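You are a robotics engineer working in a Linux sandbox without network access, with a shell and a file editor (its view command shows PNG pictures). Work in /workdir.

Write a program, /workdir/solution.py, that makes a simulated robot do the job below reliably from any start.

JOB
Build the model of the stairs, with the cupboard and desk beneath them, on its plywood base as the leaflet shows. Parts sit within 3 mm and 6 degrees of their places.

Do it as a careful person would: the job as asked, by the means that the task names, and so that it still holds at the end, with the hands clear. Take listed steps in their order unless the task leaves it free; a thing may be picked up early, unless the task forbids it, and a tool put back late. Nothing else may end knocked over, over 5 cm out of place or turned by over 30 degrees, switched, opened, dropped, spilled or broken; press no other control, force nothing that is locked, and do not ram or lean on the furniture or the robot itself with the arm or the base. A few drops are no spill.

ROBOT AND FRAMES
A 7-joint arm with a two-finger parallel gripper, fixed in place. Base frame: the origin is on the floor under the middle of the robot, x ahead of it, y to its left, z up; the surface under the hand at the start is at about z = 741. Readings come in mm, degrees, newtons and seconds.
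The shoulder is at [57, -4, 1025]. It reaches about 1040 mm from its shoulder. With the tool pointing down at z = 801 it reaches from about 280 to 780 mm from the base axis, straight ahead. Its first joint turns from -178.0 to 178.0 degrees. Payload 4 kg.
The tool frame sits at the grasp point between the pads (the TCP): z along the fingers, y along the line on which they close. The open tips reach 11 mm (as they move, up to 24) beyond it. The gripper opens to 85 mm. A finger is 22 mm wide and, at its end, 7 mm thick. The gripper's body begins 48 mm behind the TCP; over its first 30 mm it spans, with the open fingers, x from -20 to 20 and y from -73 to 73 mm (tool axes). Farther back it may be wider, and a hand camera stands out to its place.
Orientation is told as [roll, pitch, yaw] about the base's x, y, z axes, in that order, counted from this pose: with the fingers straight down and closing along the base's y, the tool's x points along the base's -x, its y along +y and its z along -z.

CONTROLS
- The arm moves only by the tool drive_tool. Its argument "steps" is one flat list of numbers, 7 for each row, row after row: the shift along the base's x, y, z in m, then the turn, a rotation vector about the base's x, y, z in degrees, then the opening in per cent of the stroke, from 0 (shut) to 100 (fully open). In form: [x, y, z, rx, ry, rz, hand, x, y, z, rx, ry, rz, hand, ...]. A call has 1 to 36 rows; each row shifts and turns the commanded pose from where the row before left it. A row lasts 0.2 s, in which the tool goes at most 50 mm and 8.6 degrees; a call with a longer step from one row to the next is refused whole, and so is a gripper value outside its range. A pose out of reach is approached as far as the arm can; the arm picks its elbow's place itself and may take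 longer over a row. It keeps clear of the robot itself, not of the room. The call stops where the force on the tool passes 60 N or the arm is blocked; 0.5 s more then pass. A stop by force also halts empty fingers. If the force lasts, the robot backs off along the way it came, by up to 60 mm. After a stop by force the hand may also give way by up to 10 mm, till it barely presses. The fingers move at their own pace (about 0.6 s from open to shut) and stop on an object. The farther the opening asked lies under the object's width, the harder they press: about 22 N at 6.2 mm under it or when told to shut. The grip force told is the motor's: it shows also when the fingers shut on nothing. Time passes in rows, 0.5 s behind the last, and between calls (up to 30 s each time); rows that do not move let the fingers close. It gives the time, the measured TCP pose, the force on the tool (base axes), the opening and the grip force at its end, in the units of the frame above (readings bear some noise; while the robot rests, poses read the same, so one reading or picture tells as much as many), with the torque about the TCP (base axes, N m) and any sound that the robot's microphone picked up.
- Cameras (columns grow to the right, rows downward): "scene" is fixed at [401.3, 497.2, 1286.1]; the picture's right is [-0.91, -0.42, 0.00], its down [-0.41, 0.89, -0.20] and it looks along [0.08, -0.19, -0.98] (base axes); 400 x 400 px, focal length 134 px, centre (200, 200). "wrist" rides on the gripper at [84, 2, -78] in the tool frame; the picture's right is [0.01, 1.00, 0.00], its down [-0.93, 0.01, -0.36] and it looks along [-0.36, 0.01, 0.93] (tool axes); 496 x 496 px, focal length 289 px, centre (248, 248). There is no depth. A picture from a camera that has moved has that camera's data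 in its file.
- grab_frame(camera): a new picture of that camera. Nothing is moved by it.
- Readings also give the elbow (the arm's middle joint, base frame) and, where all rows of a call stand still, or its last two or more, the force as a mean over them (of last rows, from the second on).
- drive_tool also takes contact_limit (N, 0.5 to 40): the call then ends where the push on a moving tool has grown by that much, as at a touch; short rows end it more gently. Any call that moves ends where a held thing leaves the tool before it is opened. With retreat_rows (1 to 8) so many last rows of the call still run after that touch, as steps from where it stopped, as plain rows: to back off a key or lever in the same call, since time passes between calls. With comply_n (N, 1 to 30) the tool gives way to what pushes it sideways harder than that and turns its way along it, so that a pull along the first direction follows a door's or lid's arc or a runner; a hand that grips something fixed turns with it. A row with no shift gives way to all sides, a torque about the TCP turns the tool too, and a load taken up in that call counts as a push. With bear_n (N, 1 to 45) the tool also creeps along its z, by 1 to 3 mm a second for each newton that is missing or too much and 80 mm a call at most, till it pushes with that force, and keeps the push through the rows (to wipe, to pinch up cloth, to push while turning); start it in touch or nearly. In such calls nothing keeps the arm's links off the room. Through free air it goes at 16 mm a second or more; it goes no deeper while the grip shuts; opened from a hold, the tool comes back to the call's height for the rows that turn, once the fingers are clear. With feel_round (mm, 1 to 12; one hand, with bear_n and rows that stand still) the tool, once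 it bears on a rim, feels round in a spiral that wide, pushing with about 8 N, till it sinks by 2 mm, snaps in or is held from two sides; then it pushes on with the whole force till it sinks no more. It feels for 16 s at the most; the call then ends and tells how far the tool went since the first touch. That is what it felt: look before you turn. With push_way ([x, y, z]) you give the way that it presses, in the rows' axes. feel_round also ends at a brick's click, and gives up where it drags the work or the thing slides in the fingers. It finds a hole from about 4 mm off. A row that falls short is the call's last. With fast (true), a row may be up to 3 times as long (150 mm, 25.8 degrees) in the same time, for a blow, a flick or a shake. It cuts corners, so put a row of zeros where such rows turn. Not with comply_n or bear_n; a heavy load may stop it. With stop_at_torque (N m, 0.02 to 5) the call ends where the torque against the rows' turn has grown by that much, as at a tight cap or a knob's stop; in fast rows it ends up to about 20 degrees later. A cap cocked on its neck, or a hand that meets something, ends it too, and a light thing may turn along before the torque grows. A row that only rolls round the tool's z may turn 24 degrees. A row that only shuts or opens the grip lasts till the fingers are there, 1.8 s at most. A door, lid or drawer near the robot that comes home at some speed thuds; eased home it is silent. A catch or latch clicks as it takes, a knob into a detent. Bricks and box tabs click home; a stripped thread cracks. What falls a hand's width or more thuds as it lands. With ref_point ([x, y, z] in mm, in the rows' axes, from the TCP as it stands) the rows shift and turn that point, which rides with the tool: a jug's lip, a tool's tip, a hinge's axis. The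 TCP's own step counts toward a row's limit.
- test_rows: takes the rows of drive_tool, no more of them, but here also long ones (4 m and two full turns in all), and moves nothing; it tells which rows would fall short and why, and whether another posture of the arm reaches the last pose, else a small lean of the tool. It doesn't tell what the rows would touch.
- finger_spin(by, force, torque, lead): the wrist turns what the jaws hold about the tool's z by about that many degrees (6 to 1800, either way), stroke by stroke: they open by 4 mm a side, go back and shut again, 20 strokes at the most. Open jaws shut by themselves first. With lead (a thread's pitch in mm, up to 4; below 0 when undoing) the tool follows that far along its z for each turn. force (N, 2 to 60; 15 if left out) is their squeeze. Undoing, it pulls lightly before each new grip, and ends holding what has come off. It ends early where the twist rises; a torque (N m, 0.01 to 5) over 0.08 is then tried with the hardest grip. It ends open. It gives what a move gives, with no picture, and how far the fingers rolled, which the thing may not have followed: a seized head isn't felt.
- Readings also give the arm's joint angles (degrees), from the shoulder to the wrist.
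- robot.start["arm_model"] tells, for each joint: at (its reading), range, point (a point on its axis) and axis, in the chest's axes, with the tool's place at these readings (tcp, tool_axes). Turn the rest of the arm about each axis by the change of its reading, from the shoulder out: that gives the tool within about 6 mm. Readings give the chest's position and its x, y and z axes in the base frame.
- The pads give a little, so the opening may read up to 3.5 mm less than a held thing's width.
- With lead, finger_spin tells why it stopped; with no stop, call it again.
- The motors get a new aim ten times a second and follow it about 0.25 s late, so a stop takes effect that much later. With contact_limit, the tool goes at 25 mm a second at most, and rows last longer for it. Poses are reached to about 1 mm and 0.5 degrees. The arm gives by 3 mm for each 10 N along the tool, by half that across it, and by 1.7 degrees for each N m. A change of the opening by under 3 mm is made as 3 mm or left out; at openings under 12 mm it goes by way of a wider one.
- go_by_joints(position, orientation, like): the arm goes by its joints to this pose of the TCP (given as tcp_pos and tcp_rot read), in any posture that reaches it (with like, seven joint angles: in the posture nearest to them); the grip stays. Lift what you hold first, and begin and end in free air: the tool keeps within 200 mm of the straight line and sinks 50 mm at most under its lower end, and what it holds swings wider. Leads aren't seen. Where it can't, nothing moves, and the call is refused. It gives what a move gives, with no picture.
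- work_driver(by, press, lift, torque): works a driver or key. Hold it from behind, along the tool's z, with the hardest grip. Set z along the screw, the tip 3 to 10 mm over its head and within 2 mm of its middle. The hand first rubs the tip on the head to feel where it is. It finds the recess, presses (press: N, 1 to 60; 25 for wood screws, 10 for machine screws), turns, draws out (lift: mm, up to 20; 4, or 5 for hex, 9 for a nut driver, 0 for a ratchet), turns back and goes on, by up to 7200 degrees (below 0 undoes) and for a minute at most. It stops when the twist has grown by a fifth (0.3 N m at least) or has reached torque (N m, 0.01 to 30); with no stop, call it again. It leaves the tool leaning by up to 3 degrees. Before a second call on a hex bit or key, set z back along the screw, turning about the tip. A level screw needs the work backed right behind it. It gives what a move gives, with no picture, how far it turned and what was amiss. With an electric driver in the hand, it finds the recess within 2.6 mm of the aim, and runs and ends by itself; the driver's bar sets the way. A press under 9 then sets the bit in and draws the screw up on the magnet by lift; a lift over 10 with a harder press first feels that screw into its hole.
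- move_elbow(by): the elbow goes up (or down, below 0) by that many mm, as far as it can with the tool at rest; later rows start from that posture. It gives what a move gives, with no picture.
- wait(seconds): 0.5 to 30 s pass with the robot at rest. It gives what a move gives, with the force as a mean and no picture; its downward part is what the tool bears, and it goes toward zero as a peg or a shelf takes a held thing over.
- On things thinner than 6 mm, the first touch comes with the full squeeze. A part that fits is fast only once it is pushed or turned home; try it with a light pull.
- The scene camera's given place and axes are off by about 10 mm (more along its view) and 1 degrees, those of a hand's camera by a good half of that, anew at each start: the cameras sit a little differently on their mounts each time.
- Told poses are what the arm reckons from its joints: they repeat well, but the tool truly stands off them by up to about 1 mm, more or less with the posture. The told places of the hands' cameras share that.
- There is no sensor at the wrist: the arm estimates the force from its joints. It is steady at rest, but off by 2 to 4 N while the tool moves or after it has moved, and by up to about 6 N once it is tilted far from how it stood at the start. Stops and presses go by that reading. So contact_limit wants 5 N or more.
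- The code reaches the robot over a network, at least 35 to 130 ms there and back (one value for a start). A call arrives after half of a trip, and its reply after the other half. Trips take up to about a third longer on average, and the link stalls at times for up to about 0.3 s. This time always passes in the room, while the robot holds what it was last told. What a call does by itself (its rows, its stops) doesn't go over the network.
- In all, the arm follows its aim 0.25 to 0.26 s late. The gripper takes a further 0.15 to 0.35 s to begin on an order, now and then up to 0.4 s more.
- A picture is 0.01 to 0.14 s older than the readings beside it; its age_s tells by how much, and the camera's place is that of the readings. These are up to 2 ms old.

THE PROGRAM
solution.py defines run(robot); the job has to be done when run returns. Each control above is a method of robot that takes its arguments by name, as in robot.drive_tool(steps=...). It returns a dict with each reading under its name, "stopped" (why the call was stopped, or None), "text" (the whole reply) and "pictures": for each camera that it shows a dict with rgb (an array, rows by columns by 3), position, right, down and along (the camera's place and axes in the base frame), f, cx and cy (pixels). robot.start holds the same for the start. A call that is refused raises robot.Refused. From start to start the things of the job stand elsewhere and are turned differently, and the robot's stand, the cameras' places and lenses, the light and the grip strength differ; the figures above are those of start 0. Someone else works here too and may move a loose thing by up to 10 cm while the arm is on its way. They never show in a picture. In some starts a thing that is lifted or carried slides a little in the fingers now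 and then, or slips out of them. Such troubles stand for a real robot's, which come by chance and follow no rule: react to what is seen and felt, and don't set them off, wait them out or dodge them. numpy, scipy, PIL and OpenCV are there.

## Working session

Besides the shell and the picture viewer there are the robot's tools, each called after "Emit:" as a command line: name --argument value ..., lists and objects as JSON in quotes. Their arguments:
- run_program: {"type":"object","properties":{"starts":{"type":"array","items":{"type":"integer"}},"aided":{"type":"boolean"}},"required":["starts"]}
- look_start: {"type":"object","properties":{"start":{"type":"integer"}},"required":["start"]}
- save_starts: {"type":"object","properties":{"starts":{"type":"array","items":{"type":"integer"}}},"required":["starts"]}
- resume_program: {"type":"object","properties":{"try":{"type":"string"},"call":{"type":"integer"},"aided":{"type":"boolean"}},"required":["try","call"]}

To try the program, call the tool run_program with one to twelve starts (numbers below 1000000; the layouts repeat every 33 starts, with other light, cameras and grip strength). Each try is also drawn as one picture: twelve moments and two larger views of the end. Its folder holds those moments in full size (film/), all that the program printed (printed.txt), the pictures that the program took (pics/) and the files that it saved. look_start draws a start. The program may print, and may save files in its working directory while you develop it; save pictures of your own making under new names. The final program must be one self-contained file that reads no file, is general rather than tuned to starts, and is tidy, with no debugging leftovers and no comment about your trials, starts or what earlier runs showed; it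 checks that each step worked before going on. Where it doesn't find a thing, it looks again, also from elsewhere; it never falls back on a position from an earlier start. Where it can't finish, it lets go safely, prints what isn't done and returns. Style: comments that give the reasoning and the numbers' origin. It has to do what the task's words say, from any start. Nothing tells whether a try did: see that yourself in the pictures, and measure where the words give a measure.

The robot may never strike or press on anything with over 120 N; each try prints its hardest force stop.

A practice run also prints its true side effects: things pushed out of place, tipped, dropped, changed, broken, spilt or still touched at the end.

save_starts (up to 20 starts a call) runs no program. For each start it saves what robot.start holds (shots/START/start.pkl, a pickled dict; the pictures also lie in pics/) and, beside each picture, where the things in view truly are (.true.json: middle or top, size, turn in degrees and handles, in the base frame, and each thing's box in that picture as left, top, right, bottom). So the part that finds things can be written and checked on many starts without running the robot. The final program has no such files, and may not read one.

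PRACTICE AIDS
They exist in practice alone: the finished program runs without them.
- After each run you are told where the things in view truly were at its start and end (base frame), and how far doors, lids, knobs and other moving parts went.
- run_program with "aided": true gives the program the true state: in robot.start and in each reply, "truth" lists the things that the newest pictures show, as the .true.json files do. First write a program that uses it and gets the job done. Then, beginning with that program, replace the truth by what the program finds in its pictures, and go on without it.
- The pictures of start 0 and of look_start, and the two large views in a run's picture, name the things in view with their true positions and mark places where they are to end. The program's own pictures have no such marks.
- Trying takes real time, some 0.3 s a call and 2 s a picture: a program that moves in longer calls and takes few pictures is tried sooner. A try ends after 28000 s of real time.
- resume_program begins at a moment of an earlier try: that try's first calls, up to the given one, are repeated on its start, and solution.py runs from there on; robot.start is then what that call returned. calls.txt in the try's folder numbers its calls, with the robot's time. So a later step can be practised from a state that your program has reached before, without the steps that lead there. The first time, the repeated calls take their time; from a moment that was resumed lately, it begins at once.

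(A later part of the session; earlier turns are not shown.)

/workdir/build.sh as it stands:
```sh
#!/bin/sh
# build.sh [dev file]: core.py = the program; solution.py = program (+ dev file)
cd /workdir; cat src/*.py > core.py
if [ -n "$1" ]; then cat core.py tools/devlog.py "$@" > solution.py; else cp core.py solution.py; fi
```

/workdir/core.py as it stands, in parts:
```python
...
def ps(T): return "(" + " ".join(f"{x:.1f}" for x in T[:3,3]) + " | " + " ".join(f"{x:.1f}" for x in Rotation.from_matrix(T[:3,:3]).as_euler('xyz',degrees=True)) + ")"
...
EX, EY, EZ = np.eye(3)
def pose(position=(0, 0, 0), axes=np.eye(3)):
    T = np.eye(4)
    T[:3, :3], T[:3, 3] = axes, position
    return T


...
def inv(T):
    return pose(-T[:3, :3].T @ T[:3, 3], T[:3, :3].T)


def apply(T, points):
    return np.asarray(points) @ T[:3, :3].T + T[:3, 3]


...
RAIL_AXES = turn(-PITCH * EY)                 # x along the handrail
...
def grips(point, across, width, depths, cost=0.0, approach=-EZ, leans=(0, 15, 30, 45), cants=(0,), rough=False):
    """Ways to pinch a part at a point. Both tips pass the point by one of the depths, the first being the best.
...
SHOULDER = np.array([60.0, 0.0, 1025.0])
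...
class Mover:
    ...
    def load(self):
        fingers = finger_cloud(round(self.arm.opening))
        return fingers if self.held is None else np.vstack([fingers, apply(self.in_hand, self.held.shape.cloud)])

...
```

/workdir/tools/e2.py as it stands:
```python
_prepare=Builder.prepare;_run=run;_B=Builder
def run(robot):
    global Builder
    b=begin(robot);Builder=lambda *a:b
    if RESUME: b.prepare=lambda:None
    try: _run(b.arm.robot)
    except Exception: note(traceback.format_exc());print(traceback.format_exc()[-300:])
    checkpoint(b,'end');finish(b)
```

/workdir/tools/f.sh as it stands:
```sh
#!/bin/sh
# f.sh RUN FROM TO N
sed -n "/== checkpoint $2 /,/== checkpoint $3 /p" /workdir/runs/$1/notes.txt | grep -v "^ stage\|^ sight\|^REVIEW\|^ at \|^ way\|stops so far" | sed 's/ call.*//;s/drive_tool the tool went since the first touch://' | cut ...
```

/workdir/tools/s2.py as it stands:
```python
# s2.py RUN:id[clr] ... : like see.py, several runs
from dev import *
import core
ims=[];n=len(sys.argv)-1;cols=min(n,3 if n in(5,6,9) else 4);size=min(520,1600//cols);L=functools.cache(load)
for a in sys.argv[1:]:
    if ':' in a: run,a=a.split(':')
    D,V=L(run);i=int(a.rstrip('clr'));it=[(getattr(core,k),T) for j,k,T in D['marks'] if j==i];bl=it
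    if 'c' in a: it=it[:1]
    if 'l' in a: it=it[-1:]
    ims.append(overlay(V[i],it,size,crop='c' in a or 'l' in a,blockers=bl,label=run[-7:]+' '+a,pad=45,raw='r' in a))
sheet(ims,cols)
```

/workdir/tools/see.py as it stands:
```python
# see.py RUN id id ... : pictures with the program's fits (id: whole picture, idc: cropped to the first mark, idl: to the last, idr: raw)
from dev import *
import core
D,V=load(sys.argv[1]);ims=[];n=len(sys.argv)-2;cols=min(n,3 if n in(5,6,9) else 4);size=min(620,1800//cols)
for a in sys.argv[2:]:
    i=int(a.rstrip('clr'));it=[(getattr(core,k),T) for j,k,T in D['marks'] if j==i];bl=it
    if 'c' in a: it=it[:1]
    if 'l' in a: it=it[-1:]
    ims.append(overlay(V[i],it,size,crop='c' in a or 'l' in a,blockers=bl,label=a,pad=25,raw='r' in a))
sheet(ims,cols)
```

```bash
cd /workdir && ./build.sh tools/e2.py && python3 tools/sm.py 028 | cut -c1-220 | head -70
```

```text
028_start35 found 19 min 0.61 false 0.54 | !!REFUSED go_by_joints it found no way there; nothing moved 0:R.. 1:N !!REFUSED go_by_joints it found no way there; nothing moved[drop] 1t1:~42.f 2:[not where it was] 2t1:. 5:~7
028_start36 found 19 min 0.56 false 0.46 | 1:~32. 3:~45. 4:.f 6:.f 18:R.[not where it was] 18t2:. 19:???? end:1657 review sup 0.47 off 1.7 rot 1.0
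028_start39 found 19 min 0.57 false 0.49 | 4:~48.f 6:.f 10:~84. 11:R.[drop] 11t2: 18:R.. 19:??? end:1641 review sup 0.47 off 6.4 rot 8.6
028_start43 found 19 min 0.67 false 0.46 | 18:R.. 19: end:1493 review sup 0.59 off 1.0 rot 0.8
028_start44 found 19 min 0.55 false 0.44 | 1:.f 4:.f 5:~53NN[drop] 5t1:. 11:SSS. 18:R.. 19: end:1981 review sup 0.57 off 1.4 rot 0.8
028_start45 found 19 min 0.63 false 0.5 | 1:.f 10:SR.. 11:SR.. 18:R.. 19: end:1867 review sup 0.61 off 1.3 rot 0.7
028_start46 found 19 min 0.61 false 0.45 | 13:[drop] 13t1:. 15:R.[than it seemed to] 15t2:[drop] 15t3:SR..f.f~155.f[does not go in] 15t7:~156.~170.f.f~173.f[does not go in] 15t9:~174.[drop] 15t11:~202.f~203.f.f[does not 
028_start47 found 19 min 0.61 false 0.49 | 18:RN.. 19: end:1549 review sup 0.49 off 0.9 rot 0.6
028_start48 found 19 min 0.59 false 0.47 | 2:~36. 3:SS. 4:~62.f 18:R[drop] 18t1:S~166.f.f.f[does not go in] 18t4:..f 19: end:2296 review sup 0.33 off 1.1 rot 0.5
028_start49 found 19 min 0.56 false 0.44 | 4:.f 5:~53. 6:.f 18:R.. 19: end:1603 review sup 0.48 off 1.4 rot 1.0
028_start50 found 0 min 0 false 0 | end:154
028_start51 found 19 min 0.63 false 0.47 | !!REFUSED go_by_joints it found no way there; nothing moved 0:R.R.. 1:.f 18:R.[than it seemed to] 18t2:. 19: end:1666 review sup 0.56 off 1.3 rot 1.0
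```

```bash
cd /workdir && tools/f.sh 028_start46 18t2 18t4 50; echo ------; tools/f.sh 028_start48 18t1 18t4 60
```

```text
== checkpoint 18t2
 hunt [241, 242, 243] 0.60 (80.0 -133.1 12.7 | -2.2 34.0 2.0)
 hunt [244, 245, 246] 0.61 (80.2 -133.1 12.5 | -0.8 34.3 2.8)
pick handrail 3.63 1.40 1.27 0.96 28 28 (15.4 0.0 30.1 | 180.0 15.0 180.0)
 remeasure 251 0.59 (80.8 -132.8 -5.8 | -0.7 34.5 2.7)
 remeasure 252 0.76 (81.0 -131.9 -5.4 | -0.9 34.8 2.6)
 shut 12.00 (-0.5 -0.1 -0.5 | 0.2 0.1 -0.1) [1.6 0.2 0.3] 25.70 7.73
 held 253 0.83 31 (-1.1 -0.5 3.1 | -0.1 -0.2 0.1) 12.00 TRUE [-0.5  0.9  4.3] foot -103.1 tilt 34
 held 254 0.75 31 (-0.0 0.0 0.0 | 0.0 -0.1 -0.1) 12.00 TRUE [0.5 2.5 2.8] foot 2.3 tilt 1
 hover (0.2 -0.5 12.2 | -0.1 -0.3 0.2) [1.5 1.  0.3]
 held 255 0.76 31 (-0.0 0.0 0.0 | 0.0 -0.1 -0.1) 12.00 TRUE [0.4 2.4 2.3] foot 1.7 tilt 1
 hover (0.1 -0.7 13.5 | 0.0 -0.1 0.2) [1.7 0.9 0.1]
 down (0.3 0.9 3.8 | 0.3 -0.3 0.1) [0.1 1.2 0.2] True
  [854]  [0.2, 1.2, -0.1] [30, 23, 17, 93, 8, 66, 77]
 felt (-1.1 1.7 3.6 | 0.1 -0.0 -0.4) [-0.5  1.3  5.9] False
 held 256 0.79 33 (0.0 0.2 -0.0 | 0.1 -3.1 -0.1) 12.00 TRUE [-0.2  3.3  2.9] foot 3.5 tilt 3
 hover (-0.2 0.1 13.2 | 0.3 0.2 0.1) [-0.2  0.8 -0.3]
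 down (0.0 0.6 7.5 | 0.5 -0.1 0.1) [0.2 1.  0.5] True
  [859]  [0.0, 1.1, 0.0] [26, 21, 14, 93, 6, 66, 79]
 felt (-1.3 1.7 7.6 | 0.4 0.1 -1.0) [-0.2  0.3  6. ] False
 held 257 0.77 33 (0.0 0.0 -0.0 | 0.0 0.1 -0.0) 12.00 TRUE [0.2 2.4 3.4] foot 2.0 tilt 0
 hover (-0.4 -0.5 13.6 | 0.2 0.2 0.1) [0.4 1.3 0.1]
 down (-0.7 1.0 7.8 | 0.2 0.2 0.1) [0.7 1.4 0.9] True
  [864]  [-0.3, 0.7, -0.1] [24, 21, 12, 93, 7, 67, 78]
 felt (-1.0 1.1 7.6 | 0.2 0.0 -1.0) [0.2 1.2 6. ] False
TROUBLE the handrail does not go in
== checkpoint 18t4
------
== checkpoint 18t1
 hunt [146, 147, 148] 0.63 (54.4 -105.4 9.4 | -177.2 -33.1 -1.1)
 hunt [149, 150, 151] 0.58 (54.3 -105.8 9.4 | 178.5 -33.1 1.3)
slide True DRAG13 (4, 0) 3 (54.3 -105.8 9.4 | 178.5 -33.1 1.3) (33.3 -127.2 10.0 | 180.0 -33.0 0.5) (45.6 -115.0 39.3 | -180.0 -0.0 -13
  [513] move_elbow  [35, 40, -13, 101, 12, 39, 130]
 remeasure 156 0.69 (54.6 -105.7 -8.6 | 179.3 -33.2 0.9)
 slid 0.15 [1.2 0.3 3.6] (-1.1 -0.5 0.1 | -0.4 -0.6 -0.3) None
 hunt [157, 158, 159] 0.64 (35.3 -127.3 9.2 | 178.7 -33.0 0.7)
 hunt [160, 161, 162] 0.59 (35.2 -127.3 9.5 | 179.6 -33.0 0.2)
pick handrail 7.17 3.00 2.99 1.18 28 28 (-12.4 0.0 19.1 | 180.0 30.0 180.0)
 remeasure 163 0.68 (35.8 -127.3 -8.5 | 0.6 32.5 -179.8)
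 remeasure 164 0.74 (36.3 -127.4 -8.0 | 0.7 32.6 -179.7)
 shut 12.10 (-0.3 0.4 0.6 | -0.0 -0.1 -0.3) [0.5 2.  1.1] 25.80 8.05
 held 165 0.85 29 (0.0 0.3 -0.1 | -0.0 0.0 0.1) 12.10 
 held 166 0.84 30 (3.0 0.2 5.5 | -0.1 -0.3 0.1) 12.10 
 hover (-0.1 -1.0 12.7 | -0.2 -0.2 -0.2) [-0.9  0.1  1.3]
 held 167 0.83 31 (0.0 0.0 -0.1 | -0.0 0.2 -0.0) 12.10 
 hover (-0.2 -0.5 12.9 | -0.1 -0.1 -0.3) [-0.9  0.1  1.4]
 down (0.5 0.2 5.6 | -0.1 -0.3 0.2) [-1.4  1.3  2.7] True
  [549]  [1.0, 0.4, -0.8] [66, 39, 0, 72, 29, 78, 63]
 felt (0.8 1.5 4.7 | 0.3 -0.2 -0.7) [-0.9 -0.9  6.4] False
 held 168 0.82 30 (0.0 0.1 -0.2 | -0.0 0.2 -0.1) 12.10 
 hover (0.6 0.2 13.0 | 0.1 -0.1 -0.2) [-1.4 -0.6  0.6]
 down (0.4 -0.1 4.7 | -0.1 0.1 -0.1) [-2.  -0.7  1.9] True
  [554]  [1.0, 0.3, -0.3] [65, 40, -2, 72, 30, 79, 62]
 felt (1.3 0.9 4.1 | 0.1 0.1 -1.2) [-1.3  0.2  5.9] False
 held 169 0.82 30 (0.0 0.1 -0.1 | -0.0 0.3 -0.2) 12.10 
 hover (-0.3 0.4 13.0 | -0.0 0.2 0.0) [-1.2 -0.7  0.5]
 down (-0.4 1.0 4.5 | -0.1 0.2 -0.0) [-0.7  0.2  2. ] True
  [559]  [0.1, 0.6, -0.6] [65, 40, -3, 72, 30, 79, 61]
 felt (-0.3 1.1 3.9 | 0.2 0.0 -1.1) [-1.2  0.   5.4] False
TROUBLE the handrail does not go in
== checkpoint 18t4
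```

```bash
cd /workdir && python3 tools/s2.py 028_start46:253 255 028_start48:165 167 && tools/f.sh 028_start46 18t4 19 30
```

```text
== checkpoint 18t4
 held 258 0.80 33 (0.0 0.0 -0.0 | -0.0 0.1 0.0) 12.00 TRUE [0.3 0.9 4.7] foot -103.0 tilt 35
 down (-1.8 0.1 2.6 | 0.1 -0.2 -0.0) [-0.8  0.2  0. ] True J [-26.  41.  -2. 114. -26.  41. 145.] [ 305.9 -127.  1342. ]
 hunt [259, 260, 261] 0.59 (80.0 -132.8 12.3 | 0.1 34.2 3.1)
 hunt [262, 263, 264] 0.59 (80.2 -132.8 12.5 | -1.4 34.1 2.3)
  [893] move_elbow  [-29, 33, 24, 107, -52, 78, -32]
pick handrail 3.87 1.65 1.27 0.96 28 28 (23.7 0.0 35.5 | 180.0 15.0 180.0)
 remeasure 269 0.57 (80.0 -132.5 -5.8 | -1.0 34.1 2.6)
 remeasure 270 0.75 (80.4 -131.9 -5.2 | -0.8 34.6 2.5)
 shut 12.00 (-0.0 0.1 -0.4 | 0.0 -0.1 -0.1) [0.7 0.7 0. ] 24.70 7.73
 held 271 0.81 31 (-1.0 -0.4 3.0 | -0.1 -0.1 0.2) 12.00 TRUE [ 0.5 -0.8  3.6] foot -103.4 tilt 34
 held 272 0.72 31 (-0.0 0.0 0.0 | 0.1 -0.2 -0.1) 12.00 TRUE [0.2 1.7 3.3] foot 3.6 tilt 0
 hover (0.5 0.1 13.3 | -0.1 -0.0 0.1) [ 0.7  1.9 -1.3]
 held 273 0.79 36 (3.0 0.7 11.6 | -0.2 -0.3 -0.1) 12.00 TRUE [-0.9  1.2 15.5] foot 15.8 tilt 0
 hover (-0.2 0.0 13.7 | 0.1 -0.1 -0.3) [ 1.8  0.9 -1.3]
 down (0.5 0.2 -6.7 | 0.0 -0.2 -0.2) [2.1 1.1 0.1] False
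INSPECT handrail 0.79 (0.3 0.3 -0.4 | -0.1 -0.0 -0.3) TRUE [1.2 0.3 1.1] foot 1.0 tilt 0
== checkpoint 19
```

View /workdir/v/a.png

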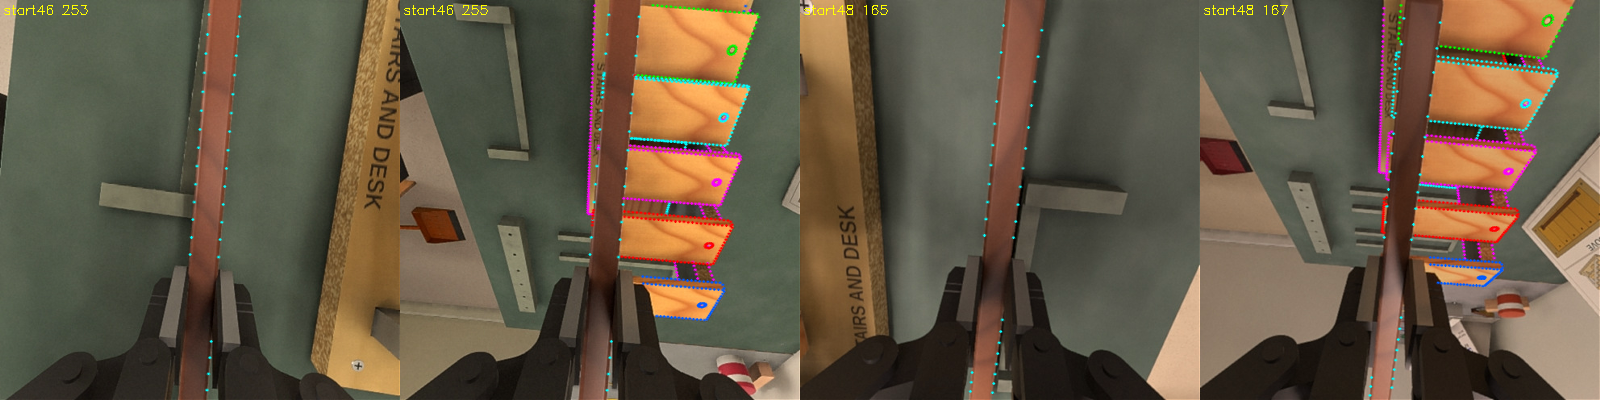

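```bash
cd /workdir && for s in 36 39 43 44 45 47 49 51; do echo "-- $s"; sed -n "/== checkpoint 18 /,/== checkpoint 19 /p" runs/028_start$s/notes.txt | grep "^pick\|^ held\|^ down\|INSPECT\|^stopover\|remeasure\|better\|NOT ARR" | cut -c1-150; done | head -120
```

```text
-- 36
stopover 7.66 (301.0 -10.0 -1.2 | -37.8 27.2 -19.5)
pick handrail 7.66 0.00 1.32 6.35 26 16 (0.0 -17.9 0.0 | 90.0 33.0 180.0)
 remeasure 131 0.63 (4.8 -154.2 -0.8 | -90.9 -0.3 -33.7)
 remeasure 132 0.76 (4.7 -153.7 -0.3 | -91.3 -0.7 -33.6)
 held 133 0.68 69 (-0.0 0.0 0.1 | -0.0 -0.2 0.1) 10.00 TRUE [1.  0.4 1.9] foot 0.1 tilt 91
 held 134 0.63 69 (-0.0 0.3 -0.1 | 0.1 0.0 0.1) 10.00 TRUE [-1.  -0.4  0.4] foot -91.7 tilt 45
 down (0.2 1.5 -0.2 | -0.1 0.1 0.2) [-1.8 -3.7  1.9] True J [ -46.  110.  -84.  128.  -29.  -57. -142.] [ 331.  -291.9  888.8]
pick handrail 2.20 0.00 1.48 0.73 28 28 (0.0 0.0 13.9 | 180.0 0.0 180.0)
 remeasure 135 0.16 (300.5 -15.8 -2.7 | -0.2 32.9 -0.6)
pick handrail 2.70 0.00 1.72 0.98 28 28 (0.0 0.0 13.9 | 180.0 0.0 180.0)
 remeasure 142 0.60 (301.5 -35.4 -3.6 | -3.3 33.2 -6.8)
 remeasure 143 0.64 (301.1 -35.0 -3.2 | -2.9 33.0 -6.4)
 held 144 0.73 83 (-0.5 -0.2 -0.2 | -0.4 -0.2 0.0) 12.40 TRUE [ 0.6 -0.1 -0.4] foot -108.8 tilt 33
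 held 145 0.70 83 (-0.6 -0.1 0.1 | -0.2 -0.2 0.1) 12.00 TRUE [-0.1  0.6  0.6] foot -0.8 tilt 1
 held 146 0.69 83 (-0.6 -0.1 0.1 | -0.2 -0.2 0.1) 12.00 TRUE [ 0.6  0.7 -0.1] foot -0.4 tilt 1
 down (-0.1 0.5 0.5 | -0.0 -0.2 0.2) [-0.9 -1.8  1.3] True
INSPECT handrail 0.60 (0.2 0.3 -0.3 | -0.2 0.2 0.0) TRUE [0.7 0.3 0.4] foot 0.3 tilt 0
-- 39
stopover 7.97 (301.0 -10.0 -1.2 | -37.8 27.2 -19.5)
pick handrail 7.97 0.00 1.01 6.96 26 16 (0.0 -17.9 0.0 | -90.0 -33.0 0.0)
 remeasure 142 0.65 (-15.3 -159.6 -0.7 | -90.5 -0.2 -32.5)
 remeasure 143 0.64 (-15.7 -159.6 -0.7 | -90.5 -0.4 -32.4)
 held 144 0.66 93 (-0.0 0.8 0.1 | 0.3 -0.6 -0.2) 9.90 
 held 145 0.71 95 (-0.1 0.7 0.1 | 0.5 -0.5 0.1) 9.90 TRUE [-1.6 -0.9  1.3] foot -90.0 tilt 45
 down (-0.1 0.1 0.2 | 0.1 0.1 0.3) [ 0.8 -1.2 -0.9] True J [  0.  61.  -9. 104.  49. -40. -97.] [ 429.    -6.  1227.2]
pick handrail 3.61 1.50 0.92 1.19 28 28 (-12.4 0.0 16.1 | 180.0 30.0 180.0)
 remeasure 146 0.54 (302.6 -14.9 -2.8 | 0.2 32.8 -0.1)
 remeasure 147 0.66 (302.2 -14.6 -2.8 | 0.0 33.2 -0.2)
 held 148 0.72 91 (0.5 0.6 -0.6 | 0.0 -0.1 0.1) 12.10 TRUE [-1.1  1.1  0.3] foot -108.1 tilt 33
 held 149 0.71 91 (0.3 0.6 -0.6 | 0.1 -0.0 0.1) 12.10 TRUE [-0.8  0.1 -0.2] foot -1.0 tilt 0
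 held 150 0.69 92 (0.3 0.6 -0.8 | 0.1 0.1 0.1) 12.10 TRUE [-1.   0.1 -0.3] foot -1.4 tilt 0
 down (-0.1 0.5 1.2 | -0.0 0.4 0.1) [ 1.1 -1.  -0.5] True
INSPECT handrail 0.72 (-0.3 -0.5 -0.1 | -0.1 -0.0 0.2) TRUE [-2.2 -0.5  0.7] foot 0.5 tilt 0
-- 43
stopover 7.73 (301.0 -10.0 -1.2 | -37.8 27.2 -19.5)
pick handrail 7.73 0.00 1.02 6.71 26 16 (0.0 -17.9 0.0 | -90.0 -33.0 0.0)
 remeasure 129 0.70 (-5.4 -180.4 -0.1 | -90.4 0.0 -21.0)
 remeasure 130 0.76 (-5.6 -180.2 -0.1 | -90.3 -0.1 -20.9)
 held 131 0.79 62 (0.0 0.3 -0.0 | 0.0 -0.1 0.1) 9.90 
 held 132 0.75 62 (0.0 0.2 0.1 | -0.0 -0.1 0.1) 9.90 
 down (0.3 -0.1 0.1 | 0.4 -0.3 0.1) [-1.3  1.8  1.7] True J [-44.  78. -56. 117.  -2. -32. -16.] [ 347. -294. 1118.]
pick handrail 2.90 0.75 1.19 0.95 28 28 (-6.4 0.0 15.9 | 180.0 15.0 180.0)
 remeasure 133 0.69 (301.5 -19.0 -3.3 | -0.2 32.7 -0.8)
 remeasure 134 0.77 (301.5 -18.6 -3.1 | -0.4 33.0 -1.0)
 held 135 0.79 54 (-0.3 0.0 0.4 | -0.1 -0.7 0.1) 12.00 
 held 136 0.78 54 (-0.3 0.2 0.5 | -0.1 -0.7 0.1) 12.00 
 held 137 0.80 55 (-0.3 0.1 0.6 | -0.1 -0.7 0.1) 12.00 
 down (0.1 -0.1 -1.4 | 0.3 -0.4 -0.1) [-1.3  0.4  0.5] True
INSPECT handrail 0.80 (0.5 -0.2 0.1 | -0.1 0.5 -0.1) 
-- 44
stopover 7.43 (301.0 -10.0 -1.2 | -37.8 27.2 -19.5)
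pick handrail 7.43 0.00 1.57 5.85 26 16 (0.0 -17.9 0.0 | 90.0 33.0 180.0)
 remeasure 163 0.67 (-7.5 -178.0 -3.4 | -93.0 1.2 -54.1)
 remeasure 164 0.74 (-7.2 -177.6 -3.4 | -93.1 1.5 -54.3)
 held 165 0.75 71 (-0.0 -0.1 -0.0 | -0.1 -0.5 0.0) 10.00 
 held 166 0.76 70 (-0.0 0.0 -0.1 | -0.0 -0.4 0.0) 10.00 
 down (-1.0 0.7 -0.2 | -0.1 -0.0 -0.2) [-2.9  1.4  2.1] True J [ -30.   62.  -22.  122. -140.   44.  -71.] [ 378.  -188.  1226.1]
pick handrail 2.23 0.00 1.48 0.75 28 28 (0.0 0.0 13.9 | 180.0 0.0 180.0)
 remeasure 167 0.64 (301.7 -15.4 -3.1 | 0.0 33.0 0.5)
 remeasure 168 0.60 (301.4 -15.0 -2.5 | 0.0 33.1 0.5)
 held 169 0.74 81 (-0.4 -0.1 -0.0 | -0.1 0.3 -0.0) 12.00 
 held 170 0.76 82 (-0.1 -0.1 0.0 | -0.1 0.1 0.1) 12.00 
 held 171 0.78 82 (-0.1 -0.1 0.0 | -0.1 0.1 0.1) 12.00 
 down (0.1 0.4 0.1 | 0.1 0.0 0.3) [-0.6 -1.4  1.6] True
INSPECT handrail 0.69 (0.3 -0.4 -0.3 | 0.0 0.2 0.1) 
-- 45
stopover 8.29 (301.0 50.0 -1.2 | -37.8 27.2 -19.5)
pick handrail 8.29 0.00 1.75 6.54 26 16 (0.0 -17.9 0.0 | 90.0 33.0 180.0)
 remeasure 151 0.69 (5.3 -163.1 0.0 | -90.3 -0.1 -30.1)
 remeasure 152 0.69 (4.9 -162.8 0.1 | -90.0 -0.1 -29.9)
 held 153 0.82 27 (0.0 -0.2 0.1 | -0.0 0.1 0.1) 10.00 TRUE [0.9 0.1 1.2] foot 1.2 tilt 90
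 held 154 0.76 28 (-0.2 0.2 0.2 | 0.0 -0.6 0.1) 10.00 TRUE [-0.4 -0.2  0.2] foot -90.3 tilt 45
 down (-0.4 0.5 -0.9 | 0.0 -0.3 -0.1) [0.3 3.4 2.1] True J [ -63.   65.  -27.  131. -154.   52.  -56.] [ 229.9 -341.  1203. ]
pick handrail 2.20 0.00 1.48 0.72 28 28 (0.0 0.0 13.9 | 180.0 0.0 180.0)
 remeasure 155 0.66 (301.0 44.1 -2.4 | -0.5 33.1 -0.1)
 remeasure 156 0.74 (301.1 44.6 -2.4 | -0.6 32.9 -0.1)
 held 157 0.74 72 (-0.3 -0.0 -0.0 | -0.0 -0.3 -0.1) 12.00 TRUE [ 0.4 -0.2 -0.4] foot -108.3 tilt 33
 held 158 0.78 72 (-0.1 -0.2 0.2 | -0.1 -0.4 0.2) 12.00 TRUE [ 0.7 -0.2 -0.6] foot -1.4 tilt 1
 held 159 0.78 72 (-0.2 -0.2 0.1 | -0.1 -0.4 0.1) 12.00 TRUE [ 0.4 -0.  -0.2] foot -0.8 tilt 0
 down (-0.1 1.0 0.4 | 0.0 -0.3 0.1) [0.8 2.9 1.8] True
INSPECT handrail 0.76 (0.4 -0.3 0.1 | -0.1 -0.2 -0.0) TRUE [ 0.3 -0.5  0.5] foot 0.4 tilt 0
-- 47
stopover 7.53 (301.0 -10.0 -1.2 | -37.8 27.2 -19.5)
pick handrail 7.53 0.00 1.49 6.04 26 16 (0.0 -17.9 0.0 | 90.0 33.0 180.0)
 remeasure 129 0.65 (12.2 -176.0 -0.3 | -90.5 -0.3 -31.9)
 remeasure 130 0.75 (12.2 -175.9 -0.3 | -90.6 -0.3 -32.0)
 held 131 0.76 81 (-0.0 -0.1 0.0 | -0.2 -0.2 0.0) 10.10 TRUE [-0.  -0.1  1.6] foot 0.8 tilt 90
 NOT ARRIVED (0.1 -1.9 2.2 | 0.0 -0.2 -0.2) [-3.9 -3.5  0.7] [ -42.  108.  -88.  123.  -39.  -52. -133.]
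 held 132 0.76 81 (-0.1 0.2 0.1 | 0.0 -0.2 0.0) 10.10 TRUE [-1.1 -0.4  0.2] foot -90.7 tilt 46
 down (-0.2 0.3 -0.3 | -0.5 0.1 -0.0) [-2.1 -2.4  3.4] True J [ -43.  109.  -83.  122.  -33.  -48. -135.] [ 343.9 -282.1  892.9]
pick handrail 2.22 0.00 1.48 0.74 28 28 (0.0 0.0 13.9 | 180.0 0.0 180.0)
 remeasure 133 0.62 (300.6 -17.3 -3.0 | -0.2 33.0 0.3)
 remeasure 134 0.74 (300.4 -16.9 -2.4 | -0.3 33.0 0.3)
 held 135 0.77 80 (-0.5 -0.1 0.0 | -0.1 0.2 0.1) 12.10 TRUE [0.2 0.4 0.8] foot -107.9 tilt 33
 held 136 0.72 79 (-0.2 0.0 0.1 | -0.1 0.0 0.1) 12.10 TRUE [ 0.6 -0.3 -0.3] foot -0.9 tilt 0
 held 137 0.76 80 (-0.3 0.0 0.1 | -0.1 0.2 0.1) 12.10 TRUE [-0.3  0.5  0.3] foot -1.5 tilt 0
 down (-0.6 0.8 -0.4 | 0.0 0.1 0.0) [ 0.7 -1.8  2.7] True
INSPECT handrail 0.75 (0.3 -0.3 -0.1 | -0.0 0.2 0.2) TRUE [0.2 0.2 0.3] foot 0.1 tilt 0
-- 49
stopover 7.81 (301.0 20.0 -1.2 | -37.8 27.2 -19.5)
pick handrail 7.81 0.00 1.32 6.49 26 16 (0.0 -17.9 0.0 | 90.0 33.0 180.0)
 remeasure 129 0.62 (-28.5 -174.5 -0.7 | -90.5 -0.3 -38.7)
 remeasure 130 0.65 (-28.6 -173.7 -0.8 | -90.7 -0.5 -38.7)
 held 131 0.61 74 (0.0 0.9 0.1 | -0.5 -0.4 -0.2) 10.10 TRUE [-0.5 -0.4  0.8] foot 1.3 tilt 90
 held 132 0.73 73 (-0.0 1.0 -0.3 | -0.2 -0.3 -0.3) 10.10 TRUE [-0.8 -0.9  0.3] foot -90.8 tilt 46
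 down (0.1 0.7 -0.4 | 0.3 -0.1 -0.1) [ 0.5  2.2 -0.2] True J [ -20.   63.  -29.  129. -159.   50.  -57.] [ 406.  -136.  1220.9]
pick handrail 2.20 0.00 1.47 0.72 28 28 (0.0 0.0 13.9 | 180.0 0.0 180.0)
 remeasure 133 0.58 (302.8 13.7 -3.4 | -0.4 33.3 -0.4)
 remeasure 134 0.57 (301.9 13.8 -3.1 | -0.6 32.9 -0.1)
 held 135 0.74 71 (-0.1 0.8 -0.0 | -0.0 -0.1 -0.0) 11.90 TRUE [ 0.1 -1.  -0.1] foot -108.7 tilt 33
 held 136 0.76 71 (-0.3 0.8 -0.0 | 0.1 -0.1 -0.1) 11.90 TRUE [ 0.2 -0.1 -0. ] foot -0.4 tilt 0
 held 137 0.77 71 (-0.3 0.7 -0.0 | 0.1 -0.1 -0.1) 11.90 TRUE [-0.  -0.1 -0.7] foot -0.9 tilt 0
 down (-0.3 0.4 0.0 | -0.0 0.1 -0.1) [ 1.   2.8 -0.1] True
INSPECT handrail 0.75 (-0.2 -0.1 -0.2 | -0.0 0.2 0.1) TRUE [-1.1 -0.5  0.3] foot 0.3 tilt 0
-- 51
stopover 13.71 (301.0 -40.0 -1.2 | -40.9 26.2 -20.9)
pick handrail 13.71 0.75 1.40 11.55 26 16 (5.4 -19.9 3.5 | -99.5 -31.8 17.7)
 remeasure 137 0.68 (-8.7 -180.1 0.0 | -90.5 -0.2 -21.1)
 remeasure 138 0.70 (-9.5 -180.4 -0.2 | -90.2 -0.3 -21.0)
```

```bash
cd /workdir && cat tools/dev.py | head -60; cat > tools/t31.py <<'E'
import sys,pickle; sys.path.insert(0,'/workdir')
from core import *
np.set_printoptions(precision=1,suppress=True,linewidth=200)
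for r in ('028_start36','028_start47','028_start43'):
    L=pickle.load(open(f'/workdir/runs/{r}/log.pkl','rb'))
    e={'028_start36':(331,-292,889),'028_start47':(344,-282,893),'028_start43':(347,-294,1118)}[r]
    print(r,apply(inv(L['base']),e),apply(inv(L['base']),SHOULDER))
cams=[]
import glob
for r in sorted(glob.glob('/workdir/runs/028_*')):
    L=pickle.load(open(f'{r}/log.pkl','rb'));c=list(L['check'].values())[0]
    cams.append((c['camera']@c['mount'],L['log'][0]['f']))
    print(r[-2:],ps(cams[-1][0]),cams[-1][1])
for s in (-50,-36,-26,-13,0,26,36,50):
  for g in grips(s * RAIL_AXES[:3, 0], EY, 12, [8], 0, leans=(0, 15, 30)):
    if g.pose[0,0]>0: continue
    out=[]
    for end in (-1,1):
        rows=[]
        for C,f in cams:
            p=apply(inv(g.pose@C),end*np.array([100,0,65.]));rows.append(248+f*p[1]/p[2])
        out.append((int(min(rows)),int(max(rows))))
    print(s,ps(g.pose),out)
E
python3 tools/t31.py
```

```text
import sys; sys.path.insert(0,'/workdir'); sys.path.insert(0,'/workdir/tools')
import pickle, json, time, os
from core import *
from PIL import Image
np.set_printoptions(precision=2,suppress=True,linewidth=170)
def x1views():
    L=pickle.load(open('/workdir/data/x1j.pkl','rb'))
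    m=twist(np.load('/workdir/data/x1_cal.npy'));V=[]
    for l in L:
        l['pic']['rgb']=cv2.imdecode(l['pic']['jpg'],1);V.append(View(l['pic'],m,pose(l['p'],l['R']),l['opening']))
    return V,m
def overlay(v,items,size=470,crop=True,blockers=(),label='',mask=False,pad=15,raw=False):
    uvs=[v.project(apply(T,v.outline(s,T,[b for b in blockers if b[1] is not T])[0])) for s,T in items]
    H=v.rgb.shape[0];a=np.vstack(uvs) if uvs else np.zeros((0,2))
    if crop and len(a): c=(a.min(0)+a.max(0))/2;h=(a.max(0)-a.min(0)).max()/2+pad
    else: c=np.array([H/2,H/2]);h=H/2
    k=size/(2*h);M=np.array([[k,0,-(c[0]-h)*k],[0,k,-(c[1]-h)*k]])
    rgb=v.rgb.copy()
    if mask: rgb[...,2][v.free==0]=130
    im=cv2.warpAffine(rgb,M,(size,size),flags=cv2.INTER_CUBIC)
    for j,uv in enumerate([] if raw else uvs):
        for p in (uv-(c-h))*k: cv2.circle(im,tuple(int(round(q*8)) for q in p),6,[(0,255,255),(255,0,255),(255,0,0),(0,90,255),(0,255,0)][j%5],-1,cv2.LINE_AA,3)
    cv2.putText(im,label,(3,14),0,.45,(255,255,0),1);return im
def sheet(ims,cols=4,out='/workdir/v/a.png'):
    ims=list(ims)
    while len(ims)%cols: ims.append(ims[0]*0)
    Image.fromarray(np.vstack([np.hstack(ims[i:i+cols]) for i in range(0,len(ims),cols)])).save(out)
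def load(run):
    D=pickle.load(open(f'/workdir/runs/{run}/log.pkl','rb'));V=[]
    for l in D['log']:
        T=l['told'];rgb=cv2.imdecode(l['jpg'],1);v=View(dict(rgb=rgb,f=l['f'],cx=rgb.shape[1]/2,cy=rgb.shape[0]/2,position=T[:3,3],right=T[:3,0],down=T[:3,1],along=T[:3,2]),D['mount'],l['tool'],l['opening']);v.truth=l.get('truth');v.id=len(V);v.log=l;V.append(v)
    return D,V
ECHO[0]=True
def offline(run,name):
    D,V=load(run);c=D['check'][name]
    b=Builder.__new__(Builder);a=b.arm=Arm.__new__(Arm);b.parts=leaflet_steps()
    a.aim,a.grip,a.camera,a.mount=c['aim'],c['grip'],c['camera'],c['mount'];a.tool=a.aim;a.joints=posture(a.aim)[0];a.opening=a.grip;vars(b).update(c['own'])
    for p,(T,f) in zip(b.parts,c['parts']): p.pose,p.fitted=T,f
    b.held=None if c['held'] is None else b.parts[c['held']];b.unknown=[];b.tries=collections.Counter();b.handled=None
    return b,D,V
028_start36 [ 508.4 -516.2  129.4] [ 110.5 -535.6  265.4]
028_start47 [ 466.8 -553.   143.6] [  66.8 -541.4  275.6]
028_start43 [ 463.4 -489.9  352.5] [  62.1 -578.1  259.5]
35 (78.0 -5.8 -77.1 | -22.1 -0.6 91.4) 272.6
36 (80.8 -4.4 -80.9 | -29.1 3.6 90.8) 282.9
39 (85.9 4.1 -78.6 | -25.8 2.2 95.1) 265.2
43 (73.3 4.1 -66.2 | -25.8 -1.4 87.0) 262.9
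44 (83.4 -3.9 -77.3 | -30.1 0.7 83.2) 266.7
45 (76.8 -6.2 -63.5 | -20.7 -4.8 89.5) 264.6
46 (77.6 -2.2 -64.9 | -22.2 -2.6 86.2) 311.2
47 (72.8 -0.2 -73.3 | -26.2 -1.8 91.2) 279.9
48 (78.6 -5.3 -71.1 | -23.9 0.2 84.2) 322.8
49 (85.5 -2.9 -76.0 | -21.3 -0.3 84.5) 272.0
50 (84.6 3.9 -78.2 | -25.5 4.0 89.2) 267.4
51 (87.2 6.5 -86.7 | -24.8 -4.2 85.3) 305.1
-50 (-54.4 0.0 -8.2 | 180.0 30.0 180.0) [(126, 192), (472, 619)]
-50 (-48.4 0.0 -8.4 | 180.0 15.0 180.0) [(134, 194), (561, 786)]
-50 (-41.9 0.0 -10.4 | 180.0 0.0 180.0) [(147, 203), (700, 1122)]
-50 (-35.5 0.0 -8.4 | 180.0 -15.0 180.0) [(162, 215), (919, 2141)]
-50 (-29.5 0.0 -8.2 | 180.0 -30.0 180.0) [(183, 233), (-121882, 5383)]
-36 (-42.6 0.0 -0.6 | 180.0 30.0 180.0) [(76, 153), (463, 605)]
-36 (-36.6 0.0 -0.7 | 180.0 15.0 180.0) [(94, 161), (543, 755)]
-36 (-30.2 0.0 -2.7 | 180.0 0.0 180.0) [(117, 176), (664, 1036)]
-36 (-23.7 0.0 -0.7 | 180.0 -15.0 180.0) [(140, 195), (835, 1677)]
-36 (-17.7 0.0 -0.6 | 180.0 -30.0 180.0) [(167, 218), (1185, 16012)]
-26 (-34.2 0.0 4.9 | 180.0 30.0 180.0) [(37, 123), (456, 594)]
-26 (-28.2 0.0 4.7 | 180.0 15.0 180.0) [(65, 138), (531, 732)]
-26 (-21.8 0.0 2.7 | 180.0 0.0 180.0) [(96, 158), (639, 978)]
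-26 (-15.4 0.0 4.7 | 180.0 -15.0 180.0) [(125, 181), (781, 1442)]
-26 (-9.3 0.0 4.9 | 180.0 -30.0 180.0) [(157, 208), (1033, 4449)]
-13 (-23.3 0.0 12.0 | 180.0 30.0 180.0) [(-20, 80), (446, 579)]
-13 (-17.3 0.0 11.8 | 180.0 15.0 180.0) [(26, 106), (514, 702)]
-13 (-10.9 0.0 9.8 | 180.0 0.0 180.0) [(69, 135), (607, 907)]
-13 (-4.5 0.0 11.8 | 180.0 -15.0 180.0) [(107, 165), (716, 1227)]
-13 (1.5 0.0 12.0 | 180.0 -30.0 180.0) [(144, 196), (880, 2277)]
0 (-12.4 0.0 19.1 | 180.0 30.0 180.0) [(-85, 33), (435, 563)]
0 (-6.4 0.0 18.9 | 180.0 15.0 180.0) [(-13, 75), (496, 671)]
0 (0.0 0.0 16.9 | 180.0 0.0 180.0) [(43, 112), (575, 840)]
0 (6.4 0.0 18.9 | 180.0 -15.0 180.0) [(90, 149), (657, 1063)]
0 (12.4 0.0 19.1 | 180.0 -30.0 180.0) [(132, 185), (762, 1520)]
26 (9.3 0.0 33.2 | 180.0 30.0 180.0) [(-249, -73), (412, 528)]
26 (15.4 0.0 33.1 | 180.0 15.0 180.0) [(-98, 10), (459, 609)]
26 (21.8 0.0 31.1 | 180.0 0.0 180.0) [(-7, 70), (513, 717)]
26 (28.2 0.0 33.1 | 180.0 -15.0 180.0) [(57, 122), (554, 817)]
26 (34.2 0.0 33.2 | 180.0 -30.0 180.0) [(111, 166), (591, 931)]
36 (17.7 0.0 38.7 | 180.0 30.0 180.0) [(-329, -121), (403, 513)]
36 (23.7 0.0 38.5 | 180.0 15.0 180.0) [(-133, -14), (444, 584)]
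36 (30.2 0.0 36.5 | 180.0 0.0 180.0) [(-27, 55), (490, 673)]
36 (36.6 0.0 38.5 | 180.0 -15.0 180.0) [(46, 112), (519, 743)]
36 (42.6 0.0 38.7 | 180.0 -30.0 180.0) [(104, 160), (541, 809)]
50 (29.5 0.0 46.3 | 180.0 30.0 180.0) [(-468, -195), (388, 492)]
50 (35.5 0.0 46.1 | 180.0 15.0 180.0) [(-183, -50), (422, 549)]
50 (41.9 0.0 44.1 | 180.0 0.0 180.0) [(-54, 34), (457, 615)]
50 (48.4 0.0 46.1 | 180.0 -15.0 180.0) [(30, 99), (474, 653)]
50 (54.4 0.0 46.3 | 180.0 -30.0 180.0) [(94, 151), (482, 679)]
```

```bash
cd /workdir && grep -h "^ swung" runs/02[48]_*/notes.txt | awk '{print $2,$3}' | sort -n | head -30 | tr '\n' ';'; echo; grep -h "^ swung" runs/02[48]_*/notes.txt | awk '{print $2}' | sort -n | awk '{a[NR]=$1} END{print NR,a[int(NR*.1)],a[int(NR*.5)]}'; tools/f.sh 028_start46 15t3 15t9 75
```

```text
0.28 76;0.39 68;0.53 142;0.56 141;0.57 39;0.59 138;0.60 112;0.60 137;0.60 144;0.61 62;0.63 105;0.63 138;0.63 144;0.63 144;0.64 106;0.64 140;0.64 142;0.64 143;0.65 142;0.65 68;0.66 104;0.66 108;0.66 109;0.66 140;0.66 144;0.67 106;0.67 107;0.67 112;0.68 137;0.68 144;
264 0.67 0.81
== checkpoint 15t3
 hunt [132, 133, 134] 0.84 (326.8 40.8 5.9 | -90.8 -32.7 -179.3)
 hunt [135, 136, 137] 0.89 (327.0 41.1 5.7 | -90.6 8.8 -179.8)
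slide True DRAG13 (2, 0) 4 (327.0 41.1 5.7 | 90.6 6.2 0.4) (307.0 40.9 5.0 | 90.0 -0.0 0.3) (336.1 -9.2 35.4 | -180.0 -0.0 0.3)
 remeasure 138 0.70 (327.0 41.2 -13.0 | 90.5 6.2 0.4)
 slid -0.51 [-1.3  0.4  0.9] (-0.0 -0.2 3.0 | 0.1 0.3 -0.1) None
 hunt [139, 140, 141] 0.84 (317.8 42.2 6.3 | -90.8 -34.8 -177.3)
 hunt [142, 143, 144] 0.88 (318.4 42.4 5.4 | -90.5 7.9 -177.8)
stopover 11.95 (74.1 132.3 -13.0 | 15.0 90.0 0.0)
pick baluster 11.95 3.00 1.34 7.61 11 21 (-20.8 0.0 5.0 | -0.0 90.0 0.0)
 remeasure 145 0.84 (317.8 42.6 -13.1 | 93.3 82.1 5.5)
 remeasure 146 0.83 (318.3 42.7 -12.9 | 93.8 82.1 6.1)
 shut 4.80 (-0.1 -0.3 0.3 | 0.1 -0.1 0.1) [-0.2  1.5  2.9] 67.00 0.73
 held 147 0.56 14 (0.1 -0.3 0.2 | 0.1 0.2 0.2) 4.80 TRUE [-0.3 -0.4  1.8] foot 0.8 tilt 90
  [484] move_elbow  [-4, 54, -10, 68, 10, 58, 73]
 held 148 0.52 15 (0.1 -0.3 0.3 | 0.0 0.2 0.2) 4.80 TRUE [ 0.4 -0.9  2.3] foot -0.7 tilt 89
 down (-0.1 -0.6 0.7 | -0.1 -0.1 -0.1) [-0.2  0.9  1.3] True J [ -4.  57. -10.  69.  11.  55.  73.] [ 409.  -30. 1257.]
pick baluster 6.71 3.50 1.18 2.03 25 25 (-22.6 0.0 88.5 | 180.0 70.0 180.0)
 remeasure 149 0.90 (74.9 132.8 -13.0 | -179.9 89.7 165.5)
 remeasure 150 0.92 (75.0 133.6 -12.3 | 180.0 89.3 165.0)
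 shut 8.70 (0.2 0.5 0.1 | -0.1 -0.0 -0.1) [-0.5  0.9  1.1] 22.80 4.73
 held 151 0.89 90 (-0.2 -0.3 0.5 | 0.2 -0.0 -0.1) 8.70 TRUE [ 0.  -1.   0.9] foot -1.1 tilt 91
 held 152 0.57 45 (0.2 -0.3 0.2 | 0.1 0.2 -0.1) 8.70 TRUE [-0.1 -0.2  1.4] foot 0.9 tilt 0
 swung 0.28 76 [4.69 0.49]
 hover (4.7 1.0 20.3 | 0.2 0.0 -0.1) [1.3 1.4 2.6]
 held 153 0.58 23 (0.2 -0.3 0.3 | 0.1 0.1 -0.0) 8.70 TRUE [ 0.3 -0.3  1.5] foot 1.0 tilt 0
 swung 0.39 68 [3.32 0.51]
 hover (3.2 1.2 19.8 | 0.2 -0.1 -0.2) [1.7 1.3 2.4]
 down (3.9 1.0 16.9 | 0.1 -0.2 -0.1) [1.8 0.7 5.5] True
  [508]  [1.5, 0.0, -1.6] [36, 47, -2, 89, 53, 97, 34]
 felt (4.9 1.4 15.3 | -0.3 -0.5 -1.1) [-0.7  2.7  9.2] False
 held 154 0.58 36 (-0.5 -0.3 -0.6 | -0.2 -0.2 0.5) 8.70 TRUE [ 0.  -0.3  2.2] foot 1.7 tilt 1
 swung 0.61 62 [2.2  0.56]
 hover (1.9 0.4 20.7 | -0.2 0.1 -0.2) [1.1 1.6 2.7]
 down (-0.2 0.1 9.4 | -0.2 0.1 -0.2) [1.2 1.5 4.1] True
  [513]  [0.5, 0.2, -1.6] [36, 48, -2, 89, 52, 97, 33]
 felt (0.4 0.5 7.9 | 0.1 -0.4 -1.1) [0.  0.8 9.9] False
 held 155 0.63 21 (-0.9 -0.8 -1.4 | -2.8 -0.6 -0.1) 8.70 TRUE [ 0.1 -0.7  2.4] foot 1.9 tilt 3
 swung 0.65 68 [-0.2   0.58]
 hover (-0.6 0.0 19.9 | -0.1 0.0 -0.2) [1.  0.9 1.5]
 down (0.1 -0.6 8.6 | -0.1 -0.1 -0.2) [1.1 0.4 3.5] True
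  [518]  [-2.4, 1.0, -1.8] [37, 48, -1, 88, 51, 97, 34]
 felt (-0.3 -2.3 7.1 | 0.1 -0.7 0.7) [ 0.5 -0.3 10.9] False
TROUBLE the baluster does not go in
== checkpoint 15t7
 held 156 0.92 84 (-4.4 -0.4 1.2 | -2.4 3.1 -1.2) 8.70 TRUE [-0.  -1.6  1. ] foot -0.8 tilt 93
 down (-0.4 -0.0 0.8 | 0.1 0.1 0.1) [-1.8  0.2 -0.7] True J [-25.  62. -21.  62.   1.  64.  93.] [ 396.  -160.9 1221. ]
 hunt [157, 158, 159] 0.87 (74.9 132.9 5.7 | 90.8 26.2 75.5)
 hunt [160, 161, 162] 0.89 (75.0 133.2 5.9 | 91.0 46.6 76.0)
pick baluster 6.93 3.50 1.05 2.38 25 25 (-22.6 0.0 88.5 | 180.0 -70.0 0.0)
 remeasure 167 0.90 (75.0 132.6 -12.4 | -112.7 88.2 -127.5)
 remeasure 168 0.81 (75.3 133.1 -12.4 | -113.2 88.2 -128.0)
 shut 8.70 (-0.5 0.6 -0.3 | -0.3 0.2 -0.1) [-1.6  1.7 -1.3] 53.70 4.73
 held 169 0.69 39 (0.4 -0.5 0.5 | 0.6 0.0 0.8) 8.70 TRUE [ 0.7 -0.9  1.7] foot -1.4 tilt 91
  [562] move_elbow  [-44, 42, -9, 98, -52, 86, 143]
 held 170 0.50 39 (0.6 -0.0 0.5 | -0.4 2.5 -0.7) 8.70 TRUE [-1.8 -2.4 -1. ] foot -1.5 tilt 0
 swung 0.57 39 [-3.35  0.29]
 hover (-3.0 0.3 18.8 | 0.0 -0.1 0.1) [-0.8 -0.8  0.1]
 held 171 0.47 38 (-0.0 -0.0 0.0 | -0.1 -0.0 -0.1) 8.70 TRUE [-2.2 -2.4 -0.8] foot -1.3 tilt 3
 swung 0.76 42 [-3.51  0.24]
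 hover (-3.0 0.2 20.0 | -0.2 0.1 -0.1) [-0.2 -0.9 -0.9]
 down (-2.9 -0.2 18.9 | -0.2 0.1 -0.0) [-0.2 -1.2 -0.4] True
  [568]  [0.7, 0.7, -0.6] [-44, 42, -11, 98, -51, 84, 140]
 felt (-4.3 0.9 18.2 | -0.0 0.5 -0.3) [-0.3  1.2  6.3] False
 held 172 0.43 37 (0.2 -0.1 0.3 | -0.2 -0.3 -0.3) 8.70 TRUE [-2.2 -3.4 -0.4] foot -0.9 tilt 5
 swung 0.69 45 [-1.82  0.41]
 hover (-1.9 0.2 19.4 | 0.0 0.0 -0.0) [ 0.   0.5 -1.6]
 down (-1.9 0.2 18.4 | 0.0 0.0 -0.1) [ 0.   0.3 -0.4] True
  [573]  [0.3, 0.1, -0.9] [-45, 43, -12, 97, -50, 83, 140]
 felt (-2.4 0.8 17.5 | 0.2 0.5 -0.2) [0.6 2.1 5.3] False
 held 173 0.54 36 (0.7 0.1 1.0 | 2.9 0.4 -0.1) 8.70 TRUE [-1.4 -6.9  0. ] foot -0.5 tilt 7
 swung 0.71 47 [1.05 0.5 ]
 hover (1.8 0.1 18.9 | -0.3 -0.4 0.2) [ 0.9  0.  -1.1]
 down (1.3 1.7 17.9 | 0.1 0.1 0.2) [-0.2  0.   2.2] True
  [578]  [-2.6, 1.4, -0.8] [-47, 41, -14, 100, -50, 81, 141]
```

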